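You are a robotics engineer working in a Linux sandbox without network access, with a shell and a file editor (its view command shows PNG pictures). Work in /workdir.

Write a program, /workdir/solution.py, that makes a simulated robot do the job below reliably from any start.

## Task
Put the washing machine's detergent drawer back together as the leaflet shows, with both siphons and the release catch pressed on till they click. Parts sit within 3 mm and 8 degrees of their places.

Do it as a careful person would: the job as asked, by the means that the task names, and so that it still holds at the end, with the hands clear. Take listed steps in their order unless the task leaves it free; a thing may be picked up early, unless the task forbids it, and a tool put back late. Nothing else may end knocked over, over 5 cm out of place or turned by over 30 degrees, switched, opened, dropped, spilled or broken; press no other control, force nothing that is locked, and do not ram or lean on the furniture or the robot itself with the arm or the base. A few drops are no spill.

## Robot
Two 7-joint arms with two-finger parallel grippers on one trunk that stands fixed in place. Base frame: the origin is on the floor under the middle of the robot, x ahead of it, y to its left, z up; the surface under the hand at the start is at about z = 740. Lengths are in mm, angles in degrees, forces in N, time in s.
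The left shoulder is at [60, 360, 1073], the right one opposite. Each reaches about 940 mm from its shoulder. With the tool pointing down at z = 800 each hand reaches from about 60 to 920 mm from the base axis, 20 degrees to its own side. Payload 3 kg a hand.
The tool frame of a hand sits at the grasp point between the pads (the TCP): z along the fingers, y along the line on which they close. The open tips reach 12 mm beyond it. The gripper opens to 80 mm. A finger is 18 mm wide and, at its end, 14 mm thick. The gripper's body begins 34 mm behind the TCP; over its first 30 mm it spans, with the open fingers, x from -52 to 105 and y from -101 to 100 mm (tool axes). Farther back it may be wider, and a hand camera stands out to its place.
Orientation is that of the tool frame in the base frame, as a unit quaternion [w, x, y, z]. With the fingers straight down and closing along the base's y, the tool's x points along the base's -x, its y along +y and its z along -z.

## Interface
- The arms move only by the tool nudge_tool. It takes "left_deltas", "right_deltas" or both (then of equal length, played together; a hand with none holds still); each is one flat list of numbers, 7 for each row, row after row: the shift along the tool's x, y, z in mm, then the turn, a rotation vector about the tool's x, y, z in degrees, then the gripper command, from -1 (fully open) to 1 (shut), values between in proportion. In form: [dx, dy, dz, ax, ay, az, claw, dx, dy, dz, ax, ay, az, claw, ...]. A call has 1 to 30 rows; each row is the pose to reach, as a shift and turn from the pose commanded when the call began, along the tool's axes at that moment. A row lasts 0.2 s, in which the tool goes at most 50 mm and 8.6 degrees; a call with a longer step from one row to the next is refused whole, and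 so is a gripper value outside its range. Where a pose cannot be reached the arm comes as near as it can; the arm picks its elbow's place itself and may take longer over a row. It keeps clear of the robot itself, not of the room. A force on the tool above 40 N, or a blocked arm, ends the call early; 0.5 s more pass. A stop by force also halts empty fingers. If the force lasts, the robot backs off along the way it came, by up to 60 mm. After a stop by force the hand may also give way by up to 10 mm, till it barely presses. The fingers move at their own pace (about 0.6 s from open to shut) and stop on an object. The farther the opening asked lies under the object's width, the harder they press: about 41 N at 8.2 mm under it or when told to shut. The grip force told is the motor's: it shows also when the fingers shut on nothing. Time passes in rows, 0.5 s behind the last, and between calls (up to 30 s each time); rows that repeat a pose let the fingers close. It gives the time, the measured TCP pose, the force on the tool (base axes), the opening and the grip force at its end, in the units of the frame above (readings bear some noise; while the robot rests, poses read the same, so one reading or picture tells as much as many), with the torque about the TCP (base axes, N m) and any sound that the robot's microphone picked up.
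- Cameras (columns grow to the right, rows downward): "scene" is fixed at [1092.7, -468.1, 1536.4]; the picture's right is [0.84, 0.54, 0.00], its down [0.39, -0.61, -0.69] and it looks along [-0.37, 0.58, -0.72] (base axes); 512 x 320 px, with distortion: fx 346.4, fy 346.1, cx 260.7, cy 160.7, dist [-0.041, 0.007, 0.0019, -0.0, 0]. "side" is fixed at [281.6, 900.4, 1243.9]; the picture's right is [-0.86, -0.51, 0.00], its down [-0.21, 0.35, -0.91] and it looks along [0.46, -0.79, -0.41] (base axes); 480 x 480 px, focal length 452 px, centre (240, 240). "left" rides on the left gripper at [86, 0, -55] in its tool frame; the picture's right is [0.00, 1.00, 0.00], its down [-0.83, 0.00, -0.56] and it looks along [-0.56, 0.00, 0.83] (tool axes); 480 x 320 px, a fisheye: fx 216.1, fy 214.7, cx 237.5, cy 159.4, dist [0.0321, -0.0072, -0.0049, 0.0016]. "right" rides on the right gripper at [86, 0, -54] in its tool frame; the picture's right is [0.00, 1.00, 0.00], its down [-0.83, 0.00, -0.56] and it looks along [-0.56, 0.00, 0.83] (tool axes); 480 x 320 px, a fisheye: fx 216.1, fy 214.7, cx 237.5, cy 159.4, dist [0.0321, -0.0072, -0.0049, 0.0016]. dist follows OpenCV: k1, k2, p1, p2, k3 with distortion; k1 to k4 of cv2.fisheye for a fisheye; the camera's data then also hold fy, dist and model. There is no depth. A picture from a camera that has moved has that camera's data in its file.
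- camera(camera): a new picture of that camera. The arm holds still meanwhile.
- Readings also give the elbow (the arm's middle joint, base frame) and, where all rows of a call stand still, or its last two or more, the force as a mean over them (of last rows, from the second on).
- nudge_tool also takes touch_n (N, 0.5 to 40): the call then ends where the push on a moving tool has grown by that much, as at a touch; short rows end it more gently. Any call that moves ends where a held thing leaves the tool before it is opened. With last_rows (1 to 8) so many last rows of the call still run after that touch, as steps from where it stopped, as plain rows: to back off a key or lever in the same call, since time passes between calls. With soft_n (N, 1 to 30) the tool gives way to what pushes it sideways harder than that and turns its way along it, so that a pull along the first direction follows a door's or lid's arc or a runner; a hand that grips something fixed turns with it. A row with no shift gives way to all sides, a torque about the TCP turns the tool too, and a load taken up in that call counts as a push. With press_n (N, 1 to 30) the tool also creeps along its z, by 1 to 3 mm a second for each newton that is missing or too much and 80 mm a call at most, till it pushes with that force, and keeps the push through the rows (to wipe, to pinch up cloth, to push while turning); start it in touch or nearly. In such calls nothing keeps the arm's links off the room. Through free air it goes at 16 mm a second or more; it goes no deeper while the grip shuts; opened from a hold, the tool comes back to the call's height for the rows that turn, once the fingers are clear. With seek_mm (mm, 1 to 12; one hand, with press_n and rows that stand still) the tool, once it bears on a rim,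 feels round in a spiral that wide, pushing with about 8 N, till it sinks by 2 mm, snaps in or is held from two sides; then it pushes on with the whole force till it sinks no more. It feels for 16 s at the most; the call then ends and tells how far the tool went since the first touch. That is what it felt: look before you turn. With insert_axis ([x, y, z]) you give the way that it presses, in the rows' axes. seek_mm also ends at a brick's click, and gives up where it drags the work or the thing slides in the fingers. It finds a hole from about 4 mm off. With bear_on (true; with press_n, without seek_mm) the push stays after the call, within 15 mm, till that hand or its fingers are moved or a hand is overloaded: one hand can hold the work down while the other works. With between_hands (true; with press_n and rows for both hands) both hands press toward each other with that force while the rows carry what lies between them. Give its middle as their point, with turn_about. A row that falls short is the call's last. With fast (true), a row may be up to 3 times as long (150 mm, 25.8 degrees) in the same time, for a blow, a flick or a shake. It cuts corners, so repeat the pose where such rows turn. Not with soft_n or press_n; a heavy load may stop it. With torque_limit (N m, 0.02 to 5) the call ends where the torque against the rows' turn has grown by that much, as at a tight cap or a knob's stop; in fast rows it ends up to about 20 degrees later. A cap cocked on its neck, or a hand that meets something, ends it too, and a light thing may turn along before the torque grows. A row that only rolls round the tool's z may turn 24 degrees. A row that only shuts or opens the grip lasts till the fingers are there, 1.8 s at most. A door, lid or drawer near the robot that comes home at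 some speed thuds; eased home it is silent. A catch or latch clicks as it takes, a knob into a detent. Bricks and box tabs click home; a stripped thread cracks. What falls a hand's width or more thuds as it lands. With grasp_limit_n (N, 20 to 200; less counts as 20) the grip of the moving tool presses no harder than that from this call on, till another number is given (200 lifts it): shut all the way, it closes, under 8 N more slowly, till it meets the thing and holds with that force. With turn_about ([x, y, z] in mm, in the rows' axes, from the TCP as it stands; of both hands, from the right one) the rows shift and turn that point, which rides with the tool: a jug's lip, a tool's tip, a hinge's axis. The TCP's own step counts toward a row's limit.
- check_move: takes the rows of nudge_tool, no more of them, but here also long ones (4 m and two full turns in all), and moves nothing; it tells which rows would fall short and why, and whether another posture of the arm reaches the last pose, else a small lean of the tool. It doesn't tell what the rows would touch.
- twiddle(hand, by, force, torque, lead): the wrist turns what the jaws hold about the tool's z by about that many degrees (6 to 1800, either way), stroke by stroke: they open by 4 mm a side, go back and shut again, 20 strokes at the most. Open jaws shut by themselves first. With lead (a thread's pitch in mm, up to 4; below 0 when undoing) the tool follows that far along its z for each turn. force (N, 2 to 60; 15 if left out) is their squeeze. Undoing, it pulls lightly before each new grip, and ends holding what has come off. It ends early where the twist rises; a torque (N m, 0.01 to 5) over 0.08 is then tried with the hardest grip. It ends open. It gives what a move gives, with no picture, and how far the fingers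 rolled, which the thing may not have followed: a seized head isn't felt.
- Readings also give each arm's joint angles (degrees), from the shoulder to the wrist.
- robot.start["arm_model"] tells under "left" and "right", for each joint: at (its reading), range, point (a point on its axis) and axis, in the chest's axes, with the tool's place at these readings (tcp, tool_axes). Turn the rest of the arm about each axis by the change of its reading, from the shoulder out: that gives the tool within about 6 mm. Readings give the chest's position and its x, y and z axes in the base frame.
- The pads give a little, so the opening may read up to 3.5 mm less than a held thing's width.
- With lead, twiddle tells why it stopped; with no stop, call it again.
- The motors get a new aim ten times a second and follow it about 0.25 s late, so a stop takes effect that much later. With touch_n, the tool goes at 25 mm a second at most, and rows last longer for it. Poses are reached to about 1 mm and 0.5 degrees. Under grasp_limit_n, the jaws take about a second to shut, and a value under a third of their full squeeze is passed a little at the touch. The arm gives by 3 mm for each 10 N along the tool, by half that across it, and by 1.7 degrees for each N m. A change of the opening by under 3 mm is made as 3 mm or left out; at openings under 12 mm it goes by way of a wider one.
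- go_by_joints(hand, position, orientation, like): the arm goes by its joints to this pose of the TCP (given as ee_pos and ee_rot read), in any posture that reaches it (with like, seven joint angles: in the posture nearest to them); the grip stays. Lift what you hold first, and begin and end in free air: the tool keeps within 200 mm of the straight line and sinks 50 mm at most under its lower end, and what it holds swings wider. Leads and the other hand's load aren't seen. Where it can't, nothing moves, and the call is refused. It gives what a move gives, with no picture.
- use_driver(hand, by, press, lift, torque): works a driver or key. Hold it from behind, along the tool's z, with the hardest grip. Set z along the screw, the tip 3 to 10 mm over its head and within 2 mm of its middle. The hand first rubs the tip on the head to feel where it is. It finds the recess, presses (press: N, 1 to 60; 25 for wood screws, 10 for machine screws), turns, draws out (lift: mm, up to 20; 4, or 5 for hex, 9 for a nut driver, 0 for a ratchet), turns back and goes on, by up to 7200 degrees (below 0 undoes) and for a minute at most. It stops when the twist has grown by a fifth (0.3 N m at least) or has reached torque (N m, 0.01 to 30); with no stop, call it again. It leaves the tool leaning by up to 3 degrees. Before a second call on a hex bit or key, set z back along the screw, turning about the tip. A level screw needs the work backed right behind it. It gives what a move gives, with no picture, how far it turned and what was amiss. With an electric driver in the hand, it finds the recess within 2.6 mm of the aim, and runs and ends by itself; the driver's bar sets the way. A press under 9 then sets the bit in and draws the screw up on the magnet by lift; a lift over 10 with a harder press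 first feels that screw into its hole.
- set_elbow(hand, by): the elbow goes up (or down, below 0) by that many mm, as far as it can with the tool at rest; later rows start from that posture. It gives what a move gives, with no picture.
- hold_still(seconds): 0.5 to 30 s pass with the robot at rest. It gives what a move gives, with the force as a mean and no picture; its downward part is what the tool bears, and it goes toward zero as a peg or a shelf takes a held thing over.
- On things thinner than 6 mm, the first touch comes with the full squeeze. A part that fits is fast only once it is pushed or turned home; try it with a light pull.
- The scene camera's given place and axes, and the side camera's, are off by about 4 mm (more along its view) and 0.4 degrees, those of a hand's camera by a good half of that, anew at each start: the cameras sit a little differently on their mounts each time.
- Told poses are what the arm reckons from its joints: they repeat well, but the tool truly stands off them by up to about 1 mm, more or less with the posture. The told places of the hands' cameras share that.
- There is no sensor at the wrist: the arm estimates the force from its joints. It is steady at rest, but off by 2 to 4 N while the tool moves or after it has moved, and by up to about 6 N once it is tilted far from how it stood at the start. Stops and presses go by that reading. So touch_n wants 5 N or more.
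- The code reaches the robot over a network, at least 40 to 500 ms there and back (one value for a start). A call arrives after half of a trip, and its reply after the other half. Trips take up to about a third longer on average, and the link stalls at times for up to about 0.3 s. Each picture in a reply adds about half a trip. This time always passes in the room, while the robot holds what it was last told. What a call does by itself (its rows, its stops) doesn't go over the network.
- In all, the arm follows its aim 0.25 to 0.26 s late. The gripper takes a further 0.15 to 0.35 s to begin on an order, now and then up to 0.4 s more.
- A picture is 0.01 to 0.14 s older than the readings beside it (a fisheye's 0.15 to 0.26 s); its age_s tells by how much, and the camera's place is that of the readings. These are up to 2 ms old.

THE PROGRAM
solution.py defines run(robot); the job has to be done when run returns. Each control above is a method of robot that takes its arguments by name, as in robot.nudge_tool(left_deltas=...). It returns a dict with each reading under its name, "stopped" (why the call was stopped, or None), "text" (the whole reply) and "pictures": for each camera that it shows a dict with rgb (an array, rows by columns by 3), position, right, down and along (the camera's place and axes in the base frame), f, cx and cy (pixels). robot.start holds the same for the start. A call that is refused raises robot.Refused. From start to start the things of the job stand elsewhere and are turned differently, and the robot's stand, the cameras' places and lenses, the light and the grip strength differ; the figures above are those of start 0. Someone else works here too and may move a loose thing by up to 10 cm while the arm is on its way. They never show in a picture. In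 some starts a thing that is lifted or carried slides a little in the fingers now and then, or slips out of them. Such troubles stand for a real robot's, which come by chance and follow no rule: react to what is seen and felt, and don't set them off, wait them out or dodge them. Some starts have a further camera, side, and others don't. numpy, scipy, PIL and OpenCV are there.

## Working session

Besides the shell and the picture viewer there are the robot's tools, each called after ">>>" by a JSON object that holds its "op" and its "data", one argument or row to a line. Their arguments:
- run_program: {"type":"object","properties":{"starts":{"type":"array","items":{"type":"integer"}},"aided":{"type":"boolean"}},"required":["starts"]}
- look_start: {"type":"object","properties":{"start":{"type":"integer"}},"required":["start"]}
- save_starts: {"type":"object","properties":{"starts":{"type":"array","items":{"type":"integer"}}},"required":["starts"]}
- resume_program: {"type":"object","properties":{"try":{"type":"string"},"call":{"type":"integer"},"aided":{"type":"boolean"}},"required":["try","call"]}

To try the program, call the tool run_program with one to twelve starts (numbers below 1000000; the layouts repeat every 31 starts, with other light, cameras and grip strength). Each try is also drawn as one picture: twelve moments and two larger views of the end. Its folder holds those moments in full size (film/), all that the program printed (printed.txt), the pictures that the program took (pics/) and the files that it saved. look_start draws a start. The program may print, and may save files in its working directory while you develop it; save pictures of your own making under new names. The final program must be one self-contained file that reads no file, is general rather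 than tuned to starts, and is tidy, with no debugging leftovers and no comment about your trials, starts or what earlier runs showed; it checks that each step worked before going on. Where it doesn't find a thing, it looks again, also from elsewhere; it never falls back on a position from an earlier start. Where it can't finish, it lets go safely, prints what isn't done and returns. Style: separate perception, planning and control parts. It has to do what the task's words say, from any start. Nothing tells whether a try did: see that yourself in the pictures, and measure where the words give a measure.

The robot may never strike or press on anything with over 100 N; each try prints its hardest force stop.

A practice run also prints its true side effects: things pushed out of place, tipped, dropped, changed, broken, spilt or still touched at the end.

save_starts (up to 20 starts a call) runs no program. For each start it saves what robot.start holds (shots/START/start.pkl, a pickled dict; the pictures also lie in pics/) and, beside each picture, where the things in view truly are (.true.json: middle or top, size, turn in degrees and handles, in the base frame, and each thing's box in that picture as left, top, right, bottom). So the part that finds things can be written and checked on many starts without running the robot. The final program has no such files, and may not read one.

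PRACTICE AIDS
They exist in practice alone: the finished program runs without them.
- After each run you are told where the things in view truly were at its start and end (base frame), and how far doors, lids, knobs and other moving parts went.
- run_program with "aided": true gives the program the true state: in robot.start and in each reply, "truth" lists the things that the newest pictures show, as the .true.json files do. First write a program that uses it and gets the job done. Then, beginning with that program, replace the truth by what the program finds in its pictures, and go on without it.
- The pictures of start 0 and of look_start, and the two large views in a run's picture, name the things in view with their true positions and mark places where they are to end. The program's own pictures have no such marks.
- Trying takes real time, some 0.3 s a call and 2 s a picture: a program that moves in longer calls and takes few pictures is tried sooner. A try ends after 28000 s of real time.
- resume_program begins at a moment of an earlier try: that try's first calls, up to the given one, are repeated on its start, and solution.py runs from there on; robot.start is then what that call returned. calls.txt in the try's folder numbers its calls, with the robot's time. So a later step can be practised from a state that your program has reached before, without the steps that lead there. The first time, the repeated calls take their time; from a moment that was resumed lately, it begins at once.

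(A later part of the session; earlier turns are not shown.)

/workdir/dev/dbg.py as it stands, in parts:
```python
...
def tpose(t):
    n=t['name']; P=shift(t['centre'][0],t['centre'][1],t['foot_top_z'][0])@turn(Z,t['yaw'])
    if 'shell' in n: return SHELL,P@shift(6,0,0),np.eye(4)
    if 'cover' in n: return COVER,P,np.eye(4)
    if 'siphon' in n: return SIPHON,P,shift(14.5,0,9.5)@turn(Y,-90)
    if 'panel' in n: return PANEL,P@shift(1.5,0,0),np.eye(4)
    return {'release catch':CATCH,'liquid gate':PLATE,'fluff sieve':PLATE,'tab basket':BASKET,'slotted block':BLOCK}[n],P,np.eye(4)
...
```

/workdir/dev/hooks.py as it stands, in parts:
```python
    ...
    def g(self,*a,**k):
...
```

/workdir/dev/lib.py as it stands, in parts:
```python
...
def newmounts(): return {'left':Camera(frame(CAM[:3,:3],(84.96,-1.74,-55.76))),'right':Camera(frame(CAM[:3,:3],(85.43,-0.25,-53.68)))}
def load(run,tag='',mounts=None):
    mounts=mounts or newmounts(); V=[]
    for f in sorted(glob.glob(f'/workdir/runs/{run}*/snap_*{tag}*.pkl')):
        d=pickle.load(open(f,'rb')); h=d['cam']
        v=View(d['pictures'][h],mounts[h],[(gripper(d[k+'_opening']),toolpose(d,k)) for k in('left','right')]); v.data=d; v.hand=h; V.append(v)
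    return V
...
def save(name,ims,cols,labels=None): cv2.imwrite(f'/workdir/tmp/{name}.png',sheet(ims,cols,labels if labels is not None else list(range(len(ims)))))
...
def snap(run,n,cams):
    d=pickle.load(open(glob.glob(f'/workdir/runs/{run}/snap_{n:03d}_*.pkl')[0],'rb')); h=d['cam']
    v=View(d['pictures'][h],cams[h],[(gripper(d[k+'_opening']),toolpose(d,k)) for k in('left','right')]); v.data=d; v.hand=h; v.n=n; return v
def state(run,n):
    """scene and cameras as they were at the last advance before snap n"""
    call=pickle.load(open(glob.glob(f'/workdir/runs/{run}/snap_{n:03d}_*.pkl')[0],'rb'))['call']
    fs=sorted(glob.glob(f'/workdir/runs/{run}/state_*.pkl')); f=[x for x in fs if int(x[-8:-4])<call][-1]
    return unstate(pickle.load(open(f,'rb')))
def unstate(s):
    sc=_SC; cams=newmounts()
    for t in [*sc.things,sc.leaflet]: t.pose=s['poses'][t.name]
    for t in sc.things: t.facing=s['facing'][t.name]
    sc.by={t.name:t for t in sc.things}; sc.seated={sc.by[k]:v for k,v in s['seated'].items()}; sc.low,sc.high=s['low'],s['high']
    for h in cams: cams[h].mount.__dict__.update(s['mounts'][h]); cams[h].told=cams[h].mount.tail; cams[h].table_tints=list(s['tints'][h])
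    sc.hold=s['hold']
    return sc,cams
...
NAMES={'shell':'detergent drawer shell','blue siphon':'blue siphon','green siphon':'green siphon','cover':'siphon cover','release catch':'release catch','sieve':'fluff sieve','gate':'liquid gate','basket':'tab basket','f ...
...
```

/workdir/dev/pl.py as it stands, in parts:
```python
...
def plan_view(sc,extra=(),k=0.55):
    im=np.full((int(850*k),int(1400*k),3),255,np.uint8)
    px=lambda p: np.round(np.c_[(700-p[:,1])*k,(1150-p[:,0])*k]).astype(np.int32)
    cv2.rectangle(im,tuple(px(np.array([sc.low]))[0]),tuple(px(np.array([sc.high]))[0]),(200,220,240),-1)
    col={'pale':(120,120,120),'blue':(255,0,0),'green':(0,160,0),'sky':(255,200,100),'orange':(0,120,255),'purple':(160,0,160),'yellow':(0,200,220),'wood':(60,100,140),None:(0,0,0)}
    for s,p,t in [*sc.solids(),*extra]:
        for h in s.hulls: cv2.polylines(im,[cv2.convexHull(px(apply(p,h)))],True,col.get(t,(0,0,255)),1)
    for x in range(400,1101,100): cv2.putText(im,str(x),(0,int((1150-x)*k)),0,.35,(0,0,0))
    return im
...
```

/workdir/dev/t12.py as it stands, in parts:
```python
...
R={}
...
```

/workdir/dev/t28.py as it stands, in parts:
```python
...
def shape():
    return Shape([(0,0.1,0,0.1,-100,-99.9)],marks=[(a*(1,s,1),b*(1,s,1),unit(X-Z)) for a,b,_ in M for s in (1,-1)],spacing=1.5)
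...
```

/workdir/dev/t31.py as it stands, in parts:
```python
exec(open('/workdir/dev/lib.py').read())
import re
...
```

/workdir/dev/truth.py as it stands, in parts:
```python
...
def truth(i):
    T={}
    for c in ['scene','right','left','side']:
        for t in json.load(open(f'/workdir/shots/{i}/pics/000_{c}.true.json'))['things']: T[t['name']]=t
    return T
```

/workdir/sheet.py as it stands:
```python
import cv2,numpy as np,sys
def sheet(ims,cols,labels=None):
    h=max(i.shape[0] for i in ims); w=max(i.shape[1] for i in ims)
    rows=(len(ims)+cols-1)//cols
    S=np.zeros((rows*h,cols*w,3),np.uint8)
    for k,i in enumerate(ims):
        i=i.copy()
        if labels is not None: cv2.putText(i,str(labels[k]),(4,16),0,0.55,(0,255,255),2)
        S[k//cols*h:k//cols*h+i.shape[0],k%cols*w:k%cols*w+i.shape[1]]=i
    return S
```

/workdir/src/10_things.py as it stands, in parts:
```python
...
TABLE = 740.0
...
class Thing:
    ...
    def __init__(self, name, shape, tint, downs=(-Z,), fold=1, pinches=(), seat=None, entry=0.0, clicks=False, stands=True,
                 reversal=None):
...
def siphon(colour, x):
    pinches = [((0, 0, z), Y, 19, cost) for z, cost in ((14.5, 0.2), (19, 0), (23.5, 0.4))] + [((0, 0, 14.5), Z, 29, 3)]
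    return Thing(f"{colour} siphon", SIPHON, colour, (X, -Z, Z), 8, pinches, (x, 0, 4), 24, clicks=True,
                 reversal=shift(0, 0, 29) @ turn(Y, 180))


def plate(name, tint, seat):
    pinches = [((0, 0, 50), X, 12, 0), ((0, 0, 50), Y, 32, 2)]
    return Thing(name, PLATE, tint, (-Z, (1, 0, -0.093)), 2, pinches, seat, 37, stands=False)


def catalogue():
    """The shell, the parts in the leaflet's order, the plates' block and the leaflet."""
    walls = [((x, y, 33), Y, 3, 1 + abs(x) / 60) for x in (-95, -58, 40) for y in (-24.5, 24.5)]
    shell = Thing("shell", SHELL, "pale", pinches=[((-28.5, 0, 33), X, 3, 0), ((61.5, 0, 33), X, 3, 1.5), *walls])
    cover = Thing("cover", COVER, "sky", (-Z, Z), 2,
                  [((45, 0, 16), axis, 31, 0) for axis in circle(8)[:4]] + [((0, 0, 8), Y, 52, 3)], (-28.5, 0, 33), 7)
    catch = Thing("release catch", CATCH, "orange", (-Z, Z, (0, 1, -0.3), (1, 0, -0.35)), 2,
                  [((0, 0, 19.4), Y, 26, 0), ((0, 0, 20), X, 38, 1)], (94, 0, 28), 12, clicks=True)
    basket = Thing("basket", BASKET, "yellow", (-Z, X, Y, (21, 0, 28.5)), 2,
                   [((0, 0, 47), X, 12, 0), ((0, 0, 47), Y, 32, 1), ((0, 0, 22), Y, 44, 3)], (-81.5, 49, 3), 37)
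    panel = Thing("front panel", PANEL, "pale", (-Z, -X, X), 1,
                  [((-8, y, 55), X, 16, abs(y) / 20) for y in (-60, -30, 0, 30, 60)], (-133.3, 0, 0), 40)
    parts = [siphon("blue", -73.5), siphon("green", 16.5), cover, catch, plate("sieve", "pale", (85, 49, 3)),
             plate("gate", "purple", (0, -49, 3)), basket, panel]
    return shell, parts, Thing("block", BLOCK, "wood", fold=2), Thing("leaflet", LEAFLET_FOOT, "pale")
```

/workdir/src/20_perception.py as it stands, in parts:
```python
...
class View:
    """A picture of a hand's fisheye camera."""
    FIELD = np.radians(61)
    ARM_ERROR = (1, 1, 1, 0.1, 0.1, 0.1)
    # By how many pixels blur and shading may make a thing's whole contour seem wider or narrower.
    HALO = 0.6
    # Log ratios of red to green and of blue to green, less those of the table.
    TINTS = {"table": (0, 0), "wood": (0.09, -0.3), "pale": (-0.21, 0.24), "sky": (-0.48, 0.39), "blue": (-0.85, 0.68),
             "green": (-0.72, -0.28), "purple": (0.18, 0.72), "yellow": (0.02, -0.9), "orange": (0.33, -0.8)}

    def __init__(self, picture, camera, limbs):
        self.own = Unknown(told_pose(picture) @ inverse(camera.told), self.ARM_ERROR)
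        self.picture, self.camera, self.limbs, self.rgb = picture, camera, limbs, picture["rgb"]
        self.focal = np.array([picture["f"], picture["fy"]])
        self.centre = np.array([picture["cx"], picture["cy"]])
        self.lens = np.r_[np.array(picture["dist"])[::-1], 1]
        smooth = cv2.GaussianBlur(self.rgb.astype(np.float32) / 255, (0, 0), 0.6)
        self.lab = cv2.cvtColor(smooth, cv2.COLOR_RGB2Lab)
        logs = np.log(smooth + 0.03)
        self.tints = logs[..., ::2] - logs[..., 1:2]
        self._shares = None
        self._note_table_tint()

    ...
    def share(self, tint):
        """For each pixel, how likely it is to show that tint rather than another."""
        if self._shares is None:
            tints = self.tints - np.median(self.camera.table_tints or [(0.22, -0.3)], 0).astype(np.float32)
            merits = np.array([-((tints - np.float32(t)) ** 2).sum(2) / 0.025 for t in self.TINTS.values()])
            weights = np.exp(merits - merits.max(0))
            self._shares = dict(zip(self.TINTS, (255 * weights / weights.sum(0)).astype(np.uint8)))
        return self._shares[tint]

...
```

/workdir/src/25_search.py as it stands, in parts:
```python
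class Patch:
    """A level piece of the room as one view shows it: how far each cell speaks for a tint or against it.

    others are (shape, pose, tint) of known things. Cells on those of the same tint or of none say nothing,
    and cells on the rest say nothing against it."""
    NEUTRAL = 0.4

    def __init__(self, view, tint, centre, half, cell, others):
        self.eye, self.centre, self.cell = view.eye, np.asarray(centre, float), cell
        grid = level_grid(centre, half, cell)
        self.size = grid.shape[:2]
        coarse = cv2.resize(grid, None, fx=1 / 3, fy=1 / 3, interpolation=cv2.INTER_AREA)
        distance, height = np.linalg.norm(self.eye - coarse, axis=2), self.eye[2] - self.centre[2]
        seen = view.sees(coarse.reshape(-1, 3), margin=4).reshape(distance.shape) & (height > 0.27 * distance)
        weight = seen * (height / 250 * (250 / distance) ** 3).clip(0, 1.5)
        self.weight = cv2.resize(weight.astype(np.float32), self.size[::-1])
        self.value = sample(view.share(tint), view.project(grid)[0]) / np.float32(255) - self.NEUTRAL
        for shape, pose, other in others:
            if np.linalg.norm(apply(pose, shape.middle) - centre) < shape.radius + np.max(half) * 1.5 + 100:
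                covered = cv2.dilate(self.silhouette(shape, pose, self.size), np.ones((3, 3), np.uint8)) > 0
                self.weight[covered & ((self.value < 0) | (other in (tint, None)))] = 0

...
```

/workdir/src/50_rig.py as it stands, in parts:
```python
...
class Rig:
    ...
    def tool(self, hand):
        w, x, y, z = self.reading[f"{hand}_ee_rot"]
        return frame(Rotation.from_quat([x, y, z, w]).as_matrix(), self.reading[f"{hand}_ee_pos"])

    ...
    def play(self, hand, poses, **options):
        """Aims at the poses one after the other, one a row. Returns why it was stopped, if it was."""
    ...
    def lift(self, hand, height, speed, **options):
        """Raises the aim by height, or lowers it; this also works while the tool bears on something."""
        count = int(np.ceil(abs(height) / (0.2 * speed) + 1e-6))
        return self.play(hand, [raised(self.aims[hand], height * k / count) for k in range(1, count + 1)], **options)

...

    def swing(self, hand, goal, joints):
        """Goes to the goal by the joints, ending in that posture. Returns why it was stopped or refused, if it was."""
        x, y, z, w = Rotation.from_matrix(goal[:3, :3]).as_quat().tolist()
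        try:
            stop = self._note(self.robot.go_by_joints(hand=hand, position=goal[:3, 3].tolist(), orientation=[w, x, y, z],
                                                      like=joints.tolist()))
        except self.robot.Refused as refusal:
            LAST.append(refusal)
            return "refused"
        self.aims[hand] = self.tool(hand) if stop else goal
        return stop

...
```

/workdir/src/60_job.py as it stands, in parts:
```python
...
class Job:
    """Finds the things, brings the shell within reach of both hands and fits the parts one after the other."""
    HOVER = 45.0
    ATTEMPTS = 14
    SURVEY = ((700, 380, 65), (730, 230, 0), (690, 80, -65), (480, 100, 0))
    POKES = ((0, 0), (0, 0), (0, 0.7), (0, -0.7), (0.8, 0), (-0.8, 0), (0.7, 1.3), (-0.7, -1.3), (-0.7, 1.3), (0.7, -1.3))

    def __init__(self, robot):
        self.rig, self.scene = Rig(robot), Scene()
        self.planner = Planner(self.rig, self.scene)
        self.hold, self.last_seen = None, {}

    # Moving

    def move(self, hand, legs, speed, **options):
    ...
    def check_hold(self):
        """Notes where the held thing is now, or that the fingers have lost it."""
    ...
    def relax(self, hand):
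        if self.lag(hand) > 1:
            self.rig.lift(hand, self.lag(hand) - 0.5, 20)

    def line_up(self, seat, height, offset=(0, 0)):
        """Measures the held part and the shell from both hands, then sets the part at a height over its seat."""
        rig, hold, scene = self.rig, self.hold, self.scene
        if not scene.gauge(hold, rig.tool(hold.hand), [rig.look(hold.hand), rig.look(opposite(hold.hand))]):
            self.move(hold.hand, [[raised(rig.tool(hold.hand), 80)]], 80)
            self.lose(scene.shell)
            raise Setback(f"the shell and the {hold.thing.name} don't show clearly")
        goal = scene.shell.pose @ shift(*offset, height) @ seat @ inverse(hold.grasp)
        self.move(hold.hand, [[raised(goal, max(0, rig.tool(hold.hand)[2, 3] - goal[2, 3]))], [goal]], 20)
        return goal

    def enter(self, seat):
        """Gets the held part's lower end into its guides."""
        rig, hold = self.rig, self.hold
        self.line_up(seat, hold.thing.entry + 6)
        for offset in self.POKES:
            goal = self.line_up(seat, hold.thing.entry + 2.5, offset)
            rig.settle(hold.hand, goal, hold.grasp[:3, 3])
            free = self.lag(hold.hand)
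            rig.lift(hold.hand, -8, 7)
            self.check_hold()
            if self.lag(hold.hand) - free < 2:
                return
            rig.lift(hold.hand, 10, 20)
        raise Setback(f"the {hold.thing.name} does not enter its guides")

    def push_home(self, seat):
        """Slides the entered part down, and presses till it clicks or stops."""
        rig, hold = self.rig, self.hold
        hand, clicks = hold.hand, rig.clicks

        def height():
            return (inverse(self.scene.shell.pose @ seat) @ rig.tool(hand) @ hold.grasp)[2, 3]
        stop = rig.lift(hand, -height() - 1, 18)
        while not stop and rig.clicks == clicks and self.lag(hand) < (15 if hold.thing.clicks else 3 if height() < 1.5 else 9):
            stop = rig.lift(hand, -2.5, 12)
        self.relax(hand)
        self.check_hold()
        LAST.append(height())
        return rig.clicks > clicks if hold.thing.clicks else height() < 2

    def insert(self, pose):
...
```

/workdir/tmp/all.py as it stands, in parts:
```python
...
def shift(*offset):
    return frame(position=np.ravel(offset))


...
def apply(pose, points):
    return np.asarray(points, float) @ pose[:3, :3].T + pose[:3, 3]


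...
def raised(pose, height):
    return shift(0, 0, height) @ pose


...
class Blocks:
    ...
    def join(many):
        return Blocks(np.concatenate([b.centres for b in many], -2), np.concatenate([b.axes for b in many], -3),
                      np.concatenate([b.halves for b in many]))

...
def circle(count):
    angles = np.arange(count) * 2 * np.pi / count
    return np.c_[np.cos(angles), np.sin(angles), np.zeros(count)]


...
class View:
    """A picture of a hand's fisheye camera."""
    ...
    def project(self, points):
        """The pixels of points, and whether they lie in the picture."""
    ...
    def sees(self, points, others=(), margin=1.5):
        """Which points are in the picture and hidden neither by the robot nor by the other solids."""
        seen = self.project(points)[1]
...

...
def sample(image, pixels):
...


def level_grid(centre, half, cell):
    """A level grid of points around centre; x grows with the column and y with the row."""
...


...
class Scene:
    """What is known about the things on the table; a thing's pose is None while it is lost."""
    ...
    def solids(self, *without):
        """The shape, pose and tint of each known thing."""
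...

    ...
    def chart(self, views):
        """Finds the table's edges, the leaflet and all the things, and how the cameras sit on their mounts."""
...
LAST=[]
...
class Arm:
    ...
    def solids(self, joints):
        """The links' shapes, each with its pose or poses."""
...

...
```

```bash
cd /workdir && cat > solution.py <<'E'
import numpy as np
from scipy.spatial.transform import Rotation
def run(robot):
    s=robot.start; print(s['text'])
    h=min(('left','right'),key=lambda h:s[h+'_opening'])
    w,x,y,z=s[h+'_ee_rot']; R=Rotation.from_quat([x,y,z,w]).as_matrix(); down=R.T@[0,0,-1.]
    r=robot.nudge_tool(**{h+'_deltas':[0,0,0,0,0,0,1]*3},press_n=8,seek_mm=3,insert_axis=down.tolist()); print(r['text'])
    r=robot.hold_still(seconds=0.5); print(r['text'])
    r=robot.camera(camera='left' if h=='right' else 'right'); print(r.get('truth'))
E
ls runs/014_start66 | grep -v -e snap -e call_ -e state; sed -n 376,384p runs/014_start66/calls.txt | cut -c1-200; for s in 72 67; do grep -n -A6 "line_up.*133.3.*42.50 (0 0)" runs/014_start$s/log.txt | head -12 | cut -c1-120; done
```

```text
calls.txt
film
film.png
log.txt
pics
printed.txt
solution.py
376 601.8 s nudge_tool
377 602.0 s camera
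378 602.3 s camera
379 605.1 s nudge_tool
380 606.2 s nudge_tool
381 608.1 s nudge_tool
382 609.4 s nudge_tool
383 609.6 s camera
384 609.9 s camera
567:== line_up ([-133.3 0.0 -0.0 y-0.0 t0.0] 42.50 (0 0))
568-  [399] snap 88 right
569-  [400] snap 89 left
570--- gauge (Hold(right front panel w16) (v88 v89)) -> True ((0.47 0.47) ((0.47 313 [ 0.4  0.2  0.1  0.2 -0.  -0. ] [0.
571-  [401] t=581.6 nudge r n=5  [622.5, 28.9, 842.1] F [1.1, -0.3, -1.0] o 18.0 q [33, 40, 2, 94, -2, 46, -118]
572-  [402] t=582.6 nudge r n=2  [623.1, 28.5, 840.7] F [0.6, -1.0, -0.5] o 18.0 q [33, 40, 2, 94, -2, 46, -118]
573-  [403] t=583.6 nudge r n=2  [622.2, 29.0, 841.4] F [0.4, -1.1, -0.8] o 18.0 q [33, 40, 2, 94, -2, 46, -118]
--
580:== line_up ([-133.3 0.0 -0.0 y-0.0 t0.0] 42.50 (0 0))
581-  [410] snap 90 right
582-  [411] snap 91 left
583--- gauge (Hold(right front panel w16) (v90 v91)) -> True ((0.49 0.48) ((0.48 312 [-0.4 -0.1 -0.  -0.1  0.2 -0. ] [0.
643:== line_up ([-133.3 0.0 0.0 y0.0 t0.0] 42.50 (0 0))
644-  [457] snap 96 left
645-  [458] snap 97 right
646--- gauge (Hold(left front panel w16) (v96 v97)) -> True ((0.51 0.51) ((0.50 420 [-0.2  0.2  0.2  0.4  0.  -0.2] [0.3
647-  [459] t=642.0 nudge l n=5  [440.6, 100.7, 839.6] F [1.5, -0.2, -1.5] o 18.0 q [30, 11, 4, 146, 0, 22, -101]
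648-  [460] t=642.9 nudge l n=2  [440.5, 100.8, 839.6] F [1.7, -0.2, -1.6] o 18.0 q [30, 11, 4, 146, 0, 22, -101]
649-  [461] t=643.9 nudge l n=2  [441.4, 101.5, 840.3] F [-0.3, 0.6, -1.8] o 18.0 q [31, 11, 3, 146, -1, 22, -100]
--
656:== line_up ([-133.3 0.0 0.0 y0.0 t0.0] 42.50 (0 0))
657-  [468] snap 98 left
658-  [469] snap 99 right
659--- gauge (Hold(left front panel w16) (v98 v99)) -> True ((0.52 0.52) ((0.50 421 [ 0.1  0.  -0.2  0.4 -0.2 -0. ] [0.3
```

>>> {"op": "resume_program", "data": {
  "try": "014_start66",
  "call": 380,
  "aided": true
}}

```text
start 66: the program ran to its end; ended at 613 s after 3 calls; force stops 0; side effects: soap front is still touched; picture: runs/015_start66/film.png
truly, at the start (base frame, mm): detergent drawer shell middle [633.0, 205.0, 760.0], turned 47.0 degrees; liquid gate middle [737.0, -111.0, 774.0], turned -113.0 degrees; fluff sieve middle [709.0, -176.0, 774.0], turned -113.0 degrees; tab basket middle [637.0, -11.0, 767.0], turned -117.0 degrees; siphon cover middle [842.0, 338.0, 750.0], turned 82.0 degrees; front panel middle [611.0, 539.0, 773.0], turned -62.0 degrees; blue siphon middle [695.0, 449.0, 749.0], turned -152.0 degrees; green siphon middle [785.0, 18.0, 749.0], turned -21.0 degrees; release catch middle [829.0, -58.0, 751.0], turned 67.0 degrees; slotted block middle [723.0, -143.0, 750.0], turned -113.0 degrees
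truly, at the end (base frame, mm): detergent drawer shell middle [462.0, 54.0, 760.0], turned 92.0 degrees; liquid gate middle [512.0, 62.0, 772.0], turned -88.0 degrees; fluff sieve middle [410.0, 143.0, 772.0], turned 92.0 degrees; tab basket middle [416.0, -23.0, 771.0], turned 92.0 degrees; siphon cover middle [463.0, 31.0, 784.0], turned 92.0 degrees; front panel middle [467.0, -76.0, 774.0], turned 92.0 degrees; blue siphon middle [464.0, -14.0, 759.0], turned 159.0 degrees; green siphon middle [462.0, 76.0, 759.0], turned 63.0 degrees; release catch middle [459.0, 154.0, 779.0], turned 91.0 degrees; slotted block middle [723.0, -143.0, 750.0], turned -113.0 degrees
0.0, -280.0]
the left tool went since the first touch: [-0.2, -1.0, -38.5]
chest position: [-0.0, -0.0, 1073.1]
chest axes: [[1.0, 0.0, 0.0], [0.0, 1.0, 0.0], [0.0, 0.0, 1.0]]
stopped in row 3 (left hand): it sank and bears again, or is held from two sides; the commanded pose is now the measured one
t: 612.9
left_ee_pos: [467.0, -81.9, 800.2]
left_ee_rot: [-0.008, 1.0, 0.02, -0.003]
left_contact_force: [-1.4, -0.3, 4.1]
left_mean force: [-1.35, -0.22, 4.66]
left_moment: [-0.09, -0.02, 0.26]
left_opening: 18.0
left_grasp_force: 44.1
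left_joint angles: [42.9, 33.6, 4.4, 114.6, -5.2, 32.8, -126.7]
left_elbow: [233.9, 190.2, 1290.9]
right_ee_pos: [502.9, -216.9, 937.4]
right_ee_rot: [-0.146, 0.77, -0.59, -0.194]
right_contact_force: [-2.8, -0.3, -2.0]
right_mean force: [-2.71, -0.36, -2.08]
right_moment: [0.41, -0.27, -0.08]
right_opening: 79.9
right_grasp_force: 0.1
right_joint angles: [9.9, 0.7, 0.4, 140.1, 38.4, 48.9, -122.9]
right_elbow: [145.1, -345.0, 1387.8]
chest position: [-0.0, -0.0, 1073.1]
chest axes: [[1.0, 0.0, 0.0], [0.0, 1.0, 0.0], [0.0, 0.0, 1.0]]
[{'name': 'detergent drawer shell', 'centre': [462.0, 54.0, 760.0], 'size': [252.0, 150.0, 40.0], 'yaw': 92.0, 'tilt': 0, 'foot_top_z': [740.0, 780.0]}, {'name': 'liquid gate', 'centre': [512.0, 62.0, 772.0], 'size': [12.0, 45.0, 57.0], 'yaw': -88.0, 'tilt': 0, 'foot_top_z': [744.0, 801.0]}, {'name': 'fluff sieve', 'centre': [410.0, 143.0, 772.0], 'size': [12.0, 45.0, 57.0], 'yaw': 92.0, 'tilt': 0, 'foot_top_z': [744.0, 801.0]}, {'name': 'tab basket', 'centre': [416.0, -23.0, 771.0], 'size': [69.0, 44.0, 55.0], 'yaw': 92.0, 'tilt': 0, 'foot_top_z': [744.0, 799.0]}, {'name': 'siphon cover', 'centre': [463.0, 31.0, 784.0], 'size': [177.0, 52.0, 20.0], 'yaw': 92.0, 'tilt': 0, 'foot_top_z': [774.0, 794.0]}, {'name': 'front panel', 'centre': [467.0, -76.0, 774.0], 'size': [30.0, 170.0, 66.0], 'yaw': 92.0, 'tilt': 1, 'foot_top_z': [741.0, 808.0]}, {'name': 'blue siphon', 'centre': [464.0, -14.0, 759.0], 'size': [19.0, 19.0, 29.0], 'yaw': 159.0, 'tilt': 0, 'foot_top_z': [745.0, 774.0]}, {'name': 'green siphon', 'centre': [462.0, 76.0, 759.0], 'size': [19.0, 19.0, 29.0], 'yaw': 63.0, 'tilt': 0, 'foot_top_z': [745.0, 774.0]}, {'name': 'release catch', 'centre': [459.0, 154.0, 779.0], 'size': [38.0, 26.0, 22.0], 'yaw': 91.0, 'tilt': 0, 'foot_top_z': [768.0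, 790.0]}, {'name': 'slotted block', 'centre': [723.0, -143.0, 750.0], 'size': [120.0, 60.0, 20.0], 'yaw': -113.0, 'tilt': 0, 'foot_top_z': [740.0, 760.0]}]
```

```bash
cd /workdir && python - <<'E'
import re
p='src/10_things.py'; s=open(p).read()
s=s.replace('pinches, (x, 0, 4), 24, clicks=True','pinches, (x, 0, 4), 24, clicks=True')
s=s.replace('2, pinches, seat, 37, stands=False)','2, pinches, seat, 36.3, stands=False)')
s=s.replace('(-28.5, 0, 33), 7)','(-28.5, 0, 33.8), 6.2)')
s=s.replace('(-81.5, 49, 3), 37)','(-81.5, 49, 3.7), 36.3)')
s=s.replace('(-133.3, 0, 0), 40)','(-133.7, 0, 1), 39)')
s=s.replace('(85, 49, 3))','(85, 49, 3.7))').replace('(0, -49, 3))','(0, -49, 3.7))')
open(p,'w').write(s)
p='src/50_rig.py'; s=open(p).read()
s=s.replace('''    def swing(self''','''    def seek(self, hand, width):
        """Feels around under a light downward push till the held thing sinks. Returns how far it sank."""
        before = self.tool(hand)
        self.play(hand, [self.aims[hand]] * 3, press_n=8, seek_mm=width, insert_axis=(-Z @ before[:3, :3]).tolist())
        self.aims[hand] = self.tool(hand)
        return before[2, 3] - self.tool(hand)[2, 3]

    def swing(self''')
open(p,'w').write(s)
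p='src/60_job.py'; s=open(p).read()
s=s.replace('''    POKES = ((0, 0), (0, 0), (0, 0.7), (0, -0.7), (0.8, 0), (-0.8, 0), (0.7, 1.3), (-0.7, -1.3), (-0.7, 1.3), (0.7, -1.3))
''','')
s=s.replace('def line_up(self, seat, height, offset=(0, 0)):','def line_up(self, seat, height):').replace('shift(*offset, height)','shift(0, 0, height)')
s=s.replace('''        for offset in self.POKES:
            goal = self.line_up(seat, hold.thing.entry + 2.5, offset)''','''        for width in (2, 3, 3):
            goal = self.line_up(seat, hold.thing.entry + 2.5)''')
s=s.replace('''                return
            rig.lift(hold.hand, 10, 20)''','''                return
            self.relax(hold.hand)
            sunk = rig.seek(hold.hand, width)
            self.check_hold()
            if sunk > 3:
                return
            rig.lift(hold.hand, 7, 20)''')
s=s.replace('height() < 2\n','height() < 2.5\n')
open(p,'w').write(s)
E
cat > dev/t32.py <<'E'
exec(open('/workdir/dev/lib.py').read())
import collections
D=collections.defaultdict(list)
for run in sorted(os.listdir('/workdir/runs')):
    if not run.startswith(('014','013')): continue
    fs=sorted(glob.glob(f'/workdir/runs/{run}/state_*.pkl'))
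    if not fs: continue
    sc,cams=unstate(pickle.load(open(fs[0],'rb')))
    for n in range(10):
        v=snap(run,n,cams); T={t['name']:t for t in v.data['truth']}
        base=np.median(v.camera.table_tints,0)
        for th in sc.things:
            t=T.get(NAMES[th.name])
            if t is None: continue
            _,B,tail=tpose(t); P=B@tail
            if th.pose is not None and np.linalg.norm(th.middle-t['centre'])<4: P=th.pose
            if np.linalg.norm(v.eye-t['centre'])>420: continue
            m=np.zeros(v.rgb.shape[:2],np.uint8); c=apply(P,th.shape.corners)
            if not v.sees(c,sc.solids(th,sc.block)).all(): continue
            for h in th.shape.hulls: cv2.fillConvexPoly(m,cv2.convexHull(np.round(v.project(apply(P,h))[0]).astype(np.int32)),1)
            if th is sc.block:
                for o in sc.parts[4:6]:
                    if o.pose is not None: cv2.fillConvexPoly(m,cv2.convexHull(np.round(v.project(apply(o.pose,o.shape.corners))[0]).astype(np.int32)),0)
            m=cv2.erode(m,np.ones((3,3),np.uint8))>0
            if m.sum()<15: continue
            k=np.random.randint(m.sum(),size=150)
            D[th.name].append((run,n,np.c_[(v.tints[m]-base)[k],v.lab[m][k,0]]))
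        pts=level_grid((700,0,TABLE),(250,450),20).reshape(-1,3); pts=pts[v.sees(pts,sc.solids(),8)]
        px=v.project(pts[None])[0]; D['table'].append((run,n,np.c_[sample(v.tints,px)[0]-base,sample(v.lab,px)[0][:,0]][::4]))
pickle.dump(dict(D),open('/workdir/tmp/tints.pkl','wb'))
ims=[]
for k,rows in D.items():
    im=np.full((330,330,3),255,np.uint8); P=np.vstack([r[2] for r in rows]); px=lambda p:(int(165+p[0]*100),int(165-p[1]*100))
    for p in P: cv2.circle(im,px(p),0,(int(255-2.5*p[2]),0,int(2.5*p[2])),-1)
    for n,t in View.TINTS.items(): cv2.circle(im,px(t),3,(0,160,0),-1); cv2.putText(im,n,px(t),0,.35,(0,100,0))
    ims.append(im)
save('a',ims,4,list(D))
E
python dev/t32.py
```

```text
Traceback (most recent call last):
  File "/workdir/dev/t32.py", line 8, in <module>
    sc,cams=unstate(pickle.load(open(fs[0],'rb')))
            ~~~~~~~^^^^^^^^^^^^^^^^^^^^^^^^^^^^^^^
  File "<string>", line 79, in unstate
TypeError: cannot convert dictionary update sequence element #0 to a sequence
```

```bash
cd /workdir && sed -i "s/startswith(('014','013'))/startswith('014')/" dev/t32.py && python dev/t32.py
```

```text
(no output)
```

View /workdir/tmp/a.png

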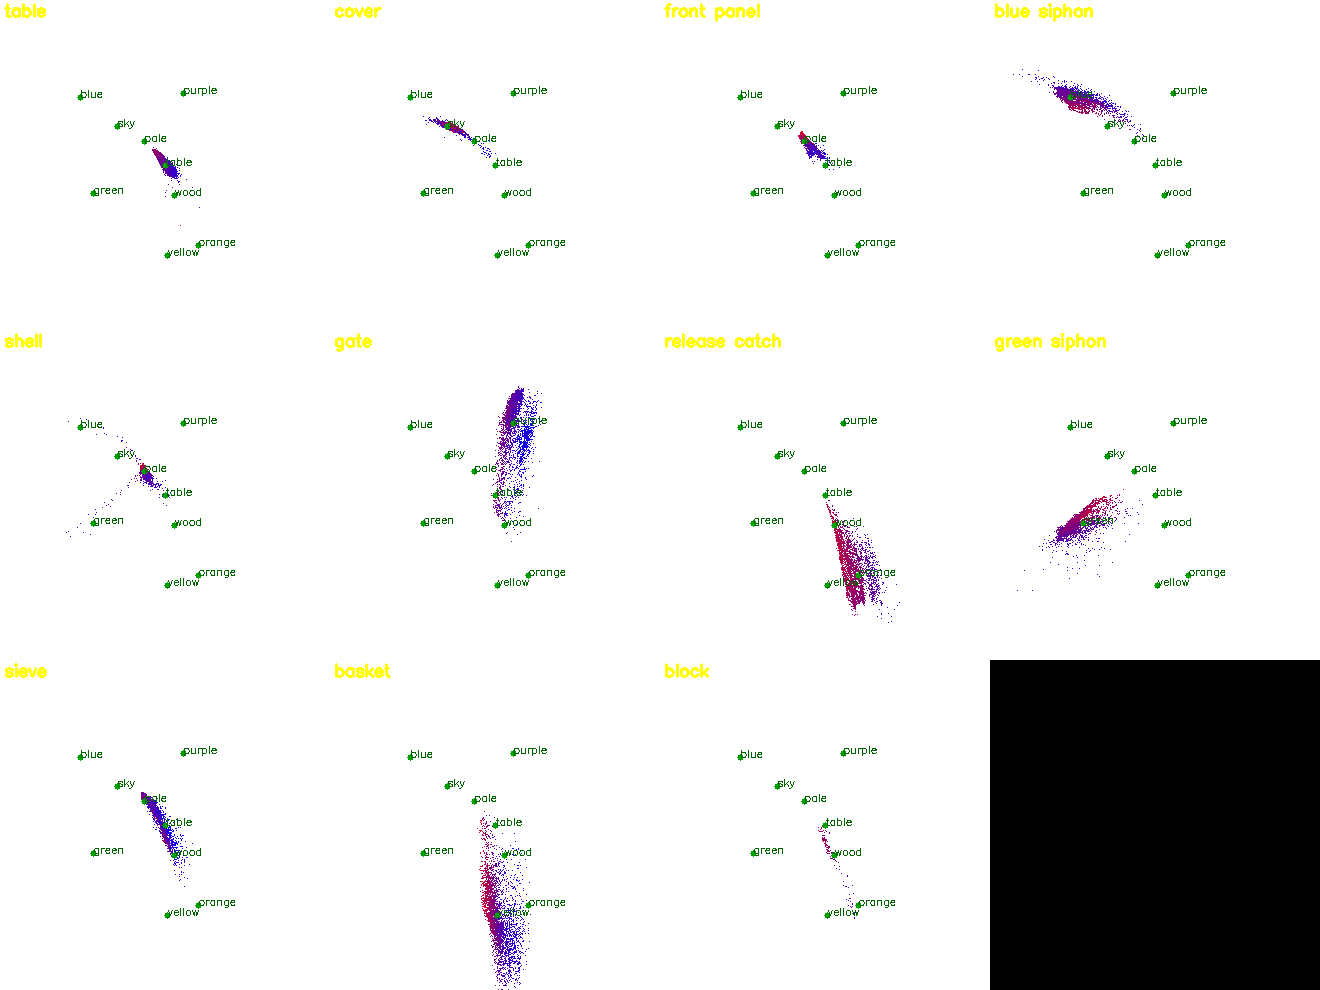

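```bash
cd /workdir && python dev/pl.py 014_start70 014_start71 014_start64 014_start73
```

```text
014_start70 green siphon [849.47  89.32 749.36] leaflet [954.42 -54.83] 
  here 9216 slant 504 free 140 | left ik 0 ok 0 min inf | right ik 0 ok 0 min inf 
  seat 9216 slant 1904 free 270 | left ik 270 ok 270 min 0.1 | right ik 270 ok 270 min 0.1
014_start71 green siphon [864.25   8.72 750.27] leaflet [921.07  97.38] 
  here 9216 slant 612 free 138 | left ik 0 ok 0 min inf | right ik 0 ok 0 min inf 
  seat 9216 slant 1888 free 270 | left ik 198 ok 198 min 0.1 | right ik 214 ok 214 min 0.1
014_start64 blue siphon [930.85 341.6  748.69] leaflet [939.1  101.62] 
  here 9216 slant 420 free 84 | left ik 0 ok 0 min inf | right ik 0 ok 0 min inf 
  seat 9216 slant 1892 free 272 | left ik 216 ok 216 min 0.1 | right ik 128 ok 128 min 0.1
014_start73 sieve [ 765.8  -257.97  744.8 ] leaflet [1002.62  -31.99] 
  here 460 slant 0 free 0 
  seat 460 slant 276 free 178 | left ik 150 ok 150 min 0.1 | right ik 160 ok 160 min 0.1
```

View /workdir/tmp/a.png

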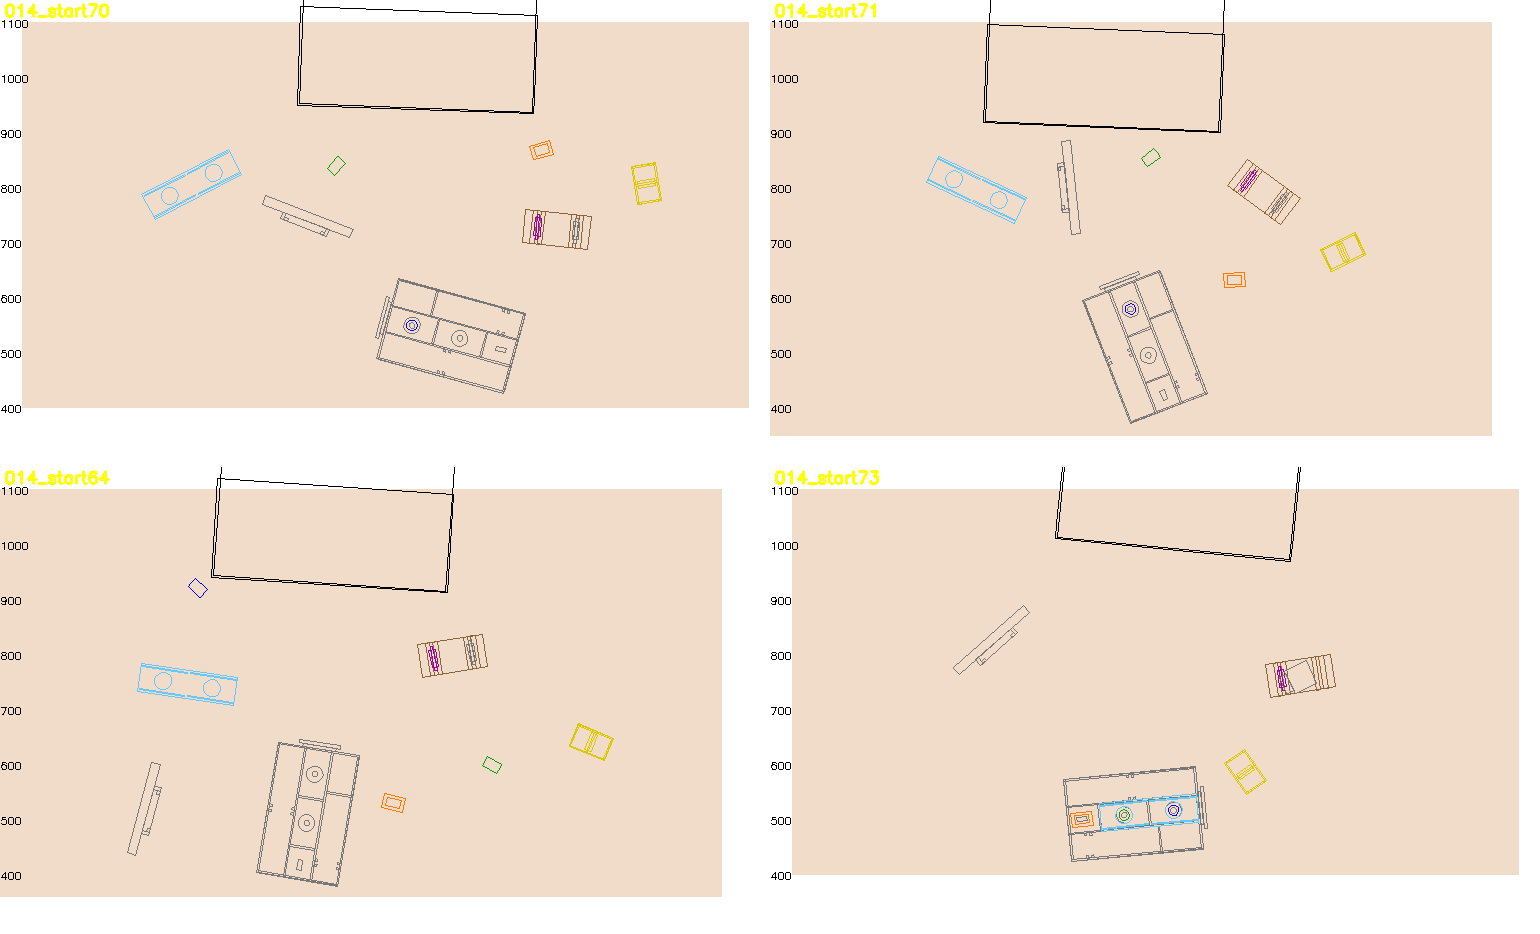

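```bash
cd /workdir && for f in runs/01[234]*/log.txt; do if grep -q "slipped" $f; then echo "== $f"; grep -B6 -A0 "SETBACK.*slipped" $f | sed 's/  */ /g; s/ q \[[^]]*\]//' | cut -c1-260; grep -A40 "SETBACK.*slipped" $f | grep -m1 "locate"| sed 's/  */ /g' | cut -c1-300; fi; done
```

```text
== runs/014_start64/log.txt
-- track (blue siphon v23) -> True (<0 c0.00 e0.52> <0 c0.00 e0.09>) [924.7 348.5 749.2 y-125.6 t89.9] err [0.28 1.72 0.17] tilt 88 0.1s
 [99] t=160.7 nudge l n=2 [913.5, 339.3, 756.4] F [0.7, 1.3, 2.1] o 57.5
 [100] t=162.6 nudge l n=3 [913.4, 339.3, 756.2] F [0.8, 1.3, 2.1] o 28.5
-- choose_place (Hold(left blue siphon w29)) -> ([432.8 -172.6 749.5 y60.0 t90.0] False) 2.5s
== put_down ([432.8 -172.6 749.5 y60.0 t90.0])
 [101] t=166.6 nudge l n=6 [913.7, 339.7, 849.1] F [1.5, 0.9, 0.0] o 0.0 stopped in row 6 (left hand): the held thing left the tool; the commanded pose is now the measured one
!! SETBACK the blue siphon slipped out of the fingers
-- locate (blue siphon (v24 v25) 160) -> True (<232 c0.70 e0.70>) [941.3 351.3 749.1 y-129.4 t90.0] err [0.41 0.66 0.06] tilt 88 0.4s
== runs/014_start68/log.txt
 [53] snap 11 left
-- track (shell v11) -> True (<21886 c0.78 e0.62> <21886 c0.78 e0.62>) [732.9 3.4 739.2 y-88.8 t0.1] err [-0.18 0.34 -0.84] tilt 0 0.2s
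 [54] t=77.5 nudge l n=3 [732.5, 31.7, 775.8] F [1.2, 0.7, -0.3] o 2.9
-- choose_place (Hold(left shell w3)) -> ([500.0 100.0 739.2 y-178.8 t0.1] False) 0.5s
== put_down ([500.0 100.0 739.2 y-178.8 t0.1])
 [55] t=81.4 nudge l n=28 [626.6, 68.1, 826.7] F [-0.1, 0.1, 0.0] o 0.0 stopped in row 15 (left hand): the held thing left the tool; the commanded pose is now the measured one
!! SETBACK the shell slipped out of the fingers
--
-- track (blue siphon v24) -> True (<0 c0.00 e0.55> <-2 c0.00 e0.18> (bore -1 0.99 99.61 -0.07)) [422.8 -153.9 749.8 y-30.3 t90.0] err [-1.72 0.77 0.83] tilt 88 0.1s
 [119] t=186.6 nudge r n=3 [447.8, -168.0, 757.5] F [0.6, 2.8, -0.5] o 17.7
-- choose_place (Hold(right blue siphon w19)) -> ([440.0 -180.0 740.0 y180.0 t0.0] False) 2.2s
== put_down ([440.0 -180.0 740.0 y180.0 t0.0])
 [120] t=190.6 nudge r n=6 [447.2, -168.2, 857.1] F [-0.2, 2.7, -0.8] o 17.7
 [121] t=193.0 go_by r n=0 {'like': [15.0, 35.0, 3.0, 107.0, 14.0, 96.0, 12.0]} [447.3, -162.7, 854.9] F [0.0, 1.8, 0.4] o 0.0 stopped (right hand): the held thing left the tool; the commanded pose is now the measured one
!! SETBACK the blue siphon slipped out of the fingers
-- locate (shell (v12 v13) 160) -> True (<26239 c0.83 e0.39> <26069 c0.83 e0.35>) [623.5 30.4 744.9 y-123.3 t1.2] err [-0.01 -0.24 -4.26] tilt 4 1.0s
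== runs/014_start69/log.txt
 [153] t=234.0 nudge r n=2 [900.8, -415.5, 756.9] F [-1.2, 2.0, 0.3] o 56.8
 [154] t=235.0 nudge r n=2 [899.1, -416.0, 755.6] F [-1.0, 1.5, -1.5] o 56.8
 [155] t=236.8 nudge r n=3 [899.1, -415.9, 755.6] F [-1.1, 1.5, -1.5] o 28.6
-- choose_place (Hold(right green siphon w29)) -> ([700.0 -145.5 749.5 y-90.0 t90.0] False) 2.4s
== put_down ([700.0 -145.5 749.5 y-90.0 t90.0])
 [156] t=241.1 nudge r n=6 [898.9, -414.8, 855.7] F [-0.1, 2.4, -0.3] o 0.0 stopped in row 6 (right hand): the held thing left the tool; the commanded pose is now the measured one
!! SETBACK the green siphon slipped out of the fingers
-- locate (green siphon (v34 v35) 160) -> True (<398 c0.89 e0.68>) [891.5 -446.9 749.4 y-122.0 t90.0] err [-1.04 0.55 0.44] tilt 90 0.3s
== runs/014_start73/log.txt
 [279] t=453.1 nudge r n=2 [777.1, -299.8, 799.3] F [-0.8, -0.2, -0.9] o 39.8
 [280] t=454.9 nudge r n=3 [777.1, -299.7, 799.3] F [-0.6, -0.2, -1.0] o 11.3
-- choose_place (Hold(right sieve w12)) -> ([462.8 120.2 742.1 y95.5 t0.1] True) 0.0s
== insert ([462.8 120.2 742.1 y95.5 t0.1])
 [281] t=456.9 nudge r n=6 [777.5, -300.0, 899.0] F [-0.9, 0.3, -0.9] o 11.3
 [282] t=458.6 go_by r n=0 {'like': [48.0, 26.0, 2.0, 110.0, -1.0, 44.0, -135.0]} [763.8, -247.9, 899.7] F [0.3, 1.5, -0.3] o 0.0 heard: thud stopped (right hand): the held thing left the tool; the commanded pose is now the measured one
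!! SETBACK the sieve slipped out of the fingers
-- locate (sieve (v60 v61) 160) -> True (<1322 c0.63 e0.24> <1209 c0.33 e0.33>) [777.9 -283.6 742.2 y115.2 t84.7] err [ 2.8 12.03 -14.2 ] tilt 69 0.8s
```

```bash
cd /workdir && python - <<'E'
p='src/20_perception.py'; s=open(p).read()
a=s.index('    TINTS = {'); b=s.index('    def __init__(self, picture, camera, limbs)')
s=s[:a]+'''    # Glare and shade make wood, yellow and orange run into one another.
    TINTS = {"table": {(0, 0)}, "pale": {(-0.21, 0.24)}, "sky": {(-0.48, 0.39)}, "blue": {(-0.85, 0.68)},
             "green": {(-0.72, -0.28)}, "purple": {(0.18, 0.72)}, "wood": {(0.09, -0.3), (0.13, -0.5)},
             "warm": {(0.13, -0.5), (0.02, -0.9), (0.33, -0.8)}}

'''+s[b:]
s=s.replace('''            merits = np.array([-((tints - np.float32(t)) ** 2).sum(2) / 0.025 for t in self.TINTS.values()])
            weights = np.exp(merits - merits.max(0))
            self._shares = dict(zip(self.TINTS, (255 * weights / weights.sum(0)).astype(np.uint8)))
''','''            shades = list(set.union(*self.TINTS.values()))
            merits = np.array([-((tints - np.float32(shade)) ** 2).sum(2) / 0.025 for shade in shades])
            weights = np.exp(merits - merits.max(0))
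            shares = dict(zip(shades, 255 * weights / weights.sum(0)))
            self._shares = {name: sum(shares[shade] for shade in own).astype(np.uint8) for name, own in self.TINTS.items()}
''')
open(p,'w').write(s)
p='src/25_search.py'; s=open(p).read()
s=s.replace("self.weight[covered & ((self.value < 0) | (other in (tint, None)))] = 0","alike = other is None or not View.TINTS[tint].isdisjoint(View.TINTS[other])\n                self.weight[covered & ((self.value < 0) | alike)] = 0")
s=s.replace("Cells on those of the same tint or of none","Cells on those of a like tint or of none")
open(p,'w').write(s)
p='src/10_things.py'; s=open(p).read()
s=s.replace('"orange"','"warm"').replace('"yellow"','"warm"')
open(p,'w').write(s)
E
sed -i "s/'orange':(0,120,255)/'warm':(0,120,255)/" dev/pl.py; cat dev/t10.py; cat dev/truth.py
```

```text
exec(open('/workdir/dev/lib.py').read())
import time
for a in sys.argv[1:]:
    f=glob.glob(f'/workdir/runs/{a}/truth.pkl'); V=load(a)[:8 if a<'012' else 10]; T={**truth(int(a.split('start')[1])%31),**(pickle.load(open(f[0],'rb')) if f and '011' in a else {})}
    sc=Scene(); t0=time.time(); LAST.clear(); sc.chart(V); E=[]
    for th in sc.things:
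        if th.pose is None: print('NONE',th.name)
        elif NAMES[th.name] in T: E.append(th.middle-T[NAMES[th.name]]['centre'])
    E=np.array(E); print(a,f'{time.time()-t0:.0f}s',[round(x[0],2) for x in LAST[:2]],'mean',E.mean(0),'max',np.abs(E).max(0),V[0].camera.mount.delta,V[-1].camera.mount.delta,np.std([v.own.delta for v in V],0))
import json
def truth(i):
    T={}
    for c in ['scene','right','left','side']:
        for t in json.load(open(f'/workdir/shots/{i}/pics/000_{c}.true.json'))['things']: T[t['name']]=t
    return T
```

```bash
cd /workdir && cat > dev/t10.py <<'E'
exec(open('/workdir/dev/lib.py').read())
import time
for a in sys.argv[1:]:
    a=os.path.basename(a); m=newmounts(); V=[snap(a,n,m) for n in range(10)]; T={}
    for v in V: T.update({t['name']:t for t in v.data.get('truth',[])})
    T=T or truth(int(a.split('start')[1])%31)
    sc=Scene(); t0=time.time(); LAST.clear(); sc.chart(V); E=[]; q={}
    for th in sc.things:
        if th.pose is None: print('NONE',th.name)
        elif NAMES[th.name] in T:
            E.append(th.middle-T[NAMES[th.name]]['centre'])
            if np.abs(E[-1]).max()>4: print('OFF',th.name,E[-1])
    E=np.array(E); print(a,f'{time.time()-t0:.0f}s',[round(x[0],2) for x in LAST[:2]],'max',np.abs(E).max(0),' '.join(f'{g.contrast:.2f}/{g.edges:.2f}' for g in LAST[2:] if g))
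E
(python dev/t10.py runs/014_start6[2-7] > tmp/o1 & python dev/t10.py runs/014_start6[89] runs/014_start7? > tmp/o2; wait); cat tmp/o1 tmp/o2
```

```text
014_start62 12s [np.float64(0.77), np.float64(0.73)] max [1.43 0.96 0.79] 0.82/0.68 0.71/0.78 0.49/0.44 0.33/0.09 0.45/0.15 0.88/0.55 0.90/0.52 0.67/0.53 0.59/0.77 0.83/0.69 0.76/0.55 0.75/0.42 0.51/0.48
014_start63 12s [np.float64(0.72), np.float64(0.78)] max [1.48 1.16 1.16] 0.78/0.68 0.81/0.72 0.51/0.49 0.93/0.67 0.91/0.54 0.79/0.59 0.62/0.76 0.88/0.63 0.72/0.51 0.76/0.44 0.54/0.25 0.45/0.09
014_start64 12s [np.float64(0.62), np.float64(0.76)] max [1.24 0.9  1.63] 0.84/0.58 0.87/0.65 0.49/0.52 0.85/0.60 0.92/0.47 0.76/0.56 0.60/0.70 0.84/0.71 0.76/0.49 0.75/0.43 0.48/0.39 0.44/0.34
014_start65 11s [np.float64(0.74), np.float64(0.73)] max [1.39 1.58 1.87] 0.87/0.56 0.75/0.76 0.47/0.45 0.28/0.12 0.63/0.53 0.93/0.48 0.83/0.53 0.65/0.81 0.91/0.73 0.81/0.52 0.80/0.39 0.40/0.30 0.51/0.33
014_start66 12s [np.float64(0.77), np.float64(0.74)] max [2.16 1.26 1.06] 0.74/0.61 0.83/0.66 0.44/0.55 0.87/0.63 0.88/0.50 0.86/0.59 0.61/0.77 0.91/0.72 0.50/0.35 0.53/0.59 0.77/0.46
014_start67 12s [np.float64(0.79), np.float64(0.74)] max [2.49 0.87 1.19] 0.83/0.69 0.82/0.70 0.53/0.45 0.88/0.62 0.91/0.51 0.82/0.57 0.62/0.75 0.89/0.74 0.79/0.60 0.75/0.45 0.47/0.16 0.38/0.08
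014_start68 12s [np.float64(0.63), np.float64(0.77)] max [2.85 1.53 1.61] 0.83/0.58 0.81/0.63 0.24/0.07 0.49/0.60 0.92/0.61 0.86/0.51 0.68/0.56 0.61/0.73 0.89/0.74 0.79/0.43 0.69/0.43 0.50/0.12 0.56/0.28
014_start69 10s [np.float64(0.76), np.float64(0.79)] max [1.96 1.54 0.88] 0.83/0.67 0.83/0.78 0.48/0.51 0.79/0.69 0.93/0.53 0.85/0.56 0.67/0.70 0.88/0.76 0.75/0.50 0.80/0.51
014_start70 12s [np.float64(0.78), np.float64(0.7)] max [2.67 1.08 1.53] 0.85/0.61 0.85/0.66 0.46/0.48 0.92/0.65 0.93/0.56 0.86/0.55 0.63/0.77 0.89/0.67 0.88/0.55 0.82/0.41 0.38/0.30 0.54/0.18
014_start71 12s [np.float64(0.68), np.float64(0.72)] max [1.08 1.25 1.53] 0.87/0.61 0.91/0.66 0.51/0.54 0.85/0.56 0.88/0.56 0.80/0.60 0.67/0.72 0.94/0.63 0.84/0.48 0.76/0.42 0.51/0.26 0.51/0.34
014_start72 11s [np.float64(0.8), np.float64(0.78)] max [1.9  1.61 1.83] 0.87/0.66 0.82/0.74 0.43/0.52 0.93/0.65 0.93/0.57 0.86/0.52 0.62/0.80 0.86/0.69 0.62/0.57 0.82/0.50
014_start73 12s [np.float64(0.71), np.float64(0.72)] max [2.01 1.52 1.13] 0.87/0.58 0.88/0.74 0.48/0.47 0.79/0.53 0.94/0.55 0.86/0.57 0.57/0.68 0.90/0.69 0.88/0.57 0.78/0.41 0.49/0.25 0.41/0.22
```

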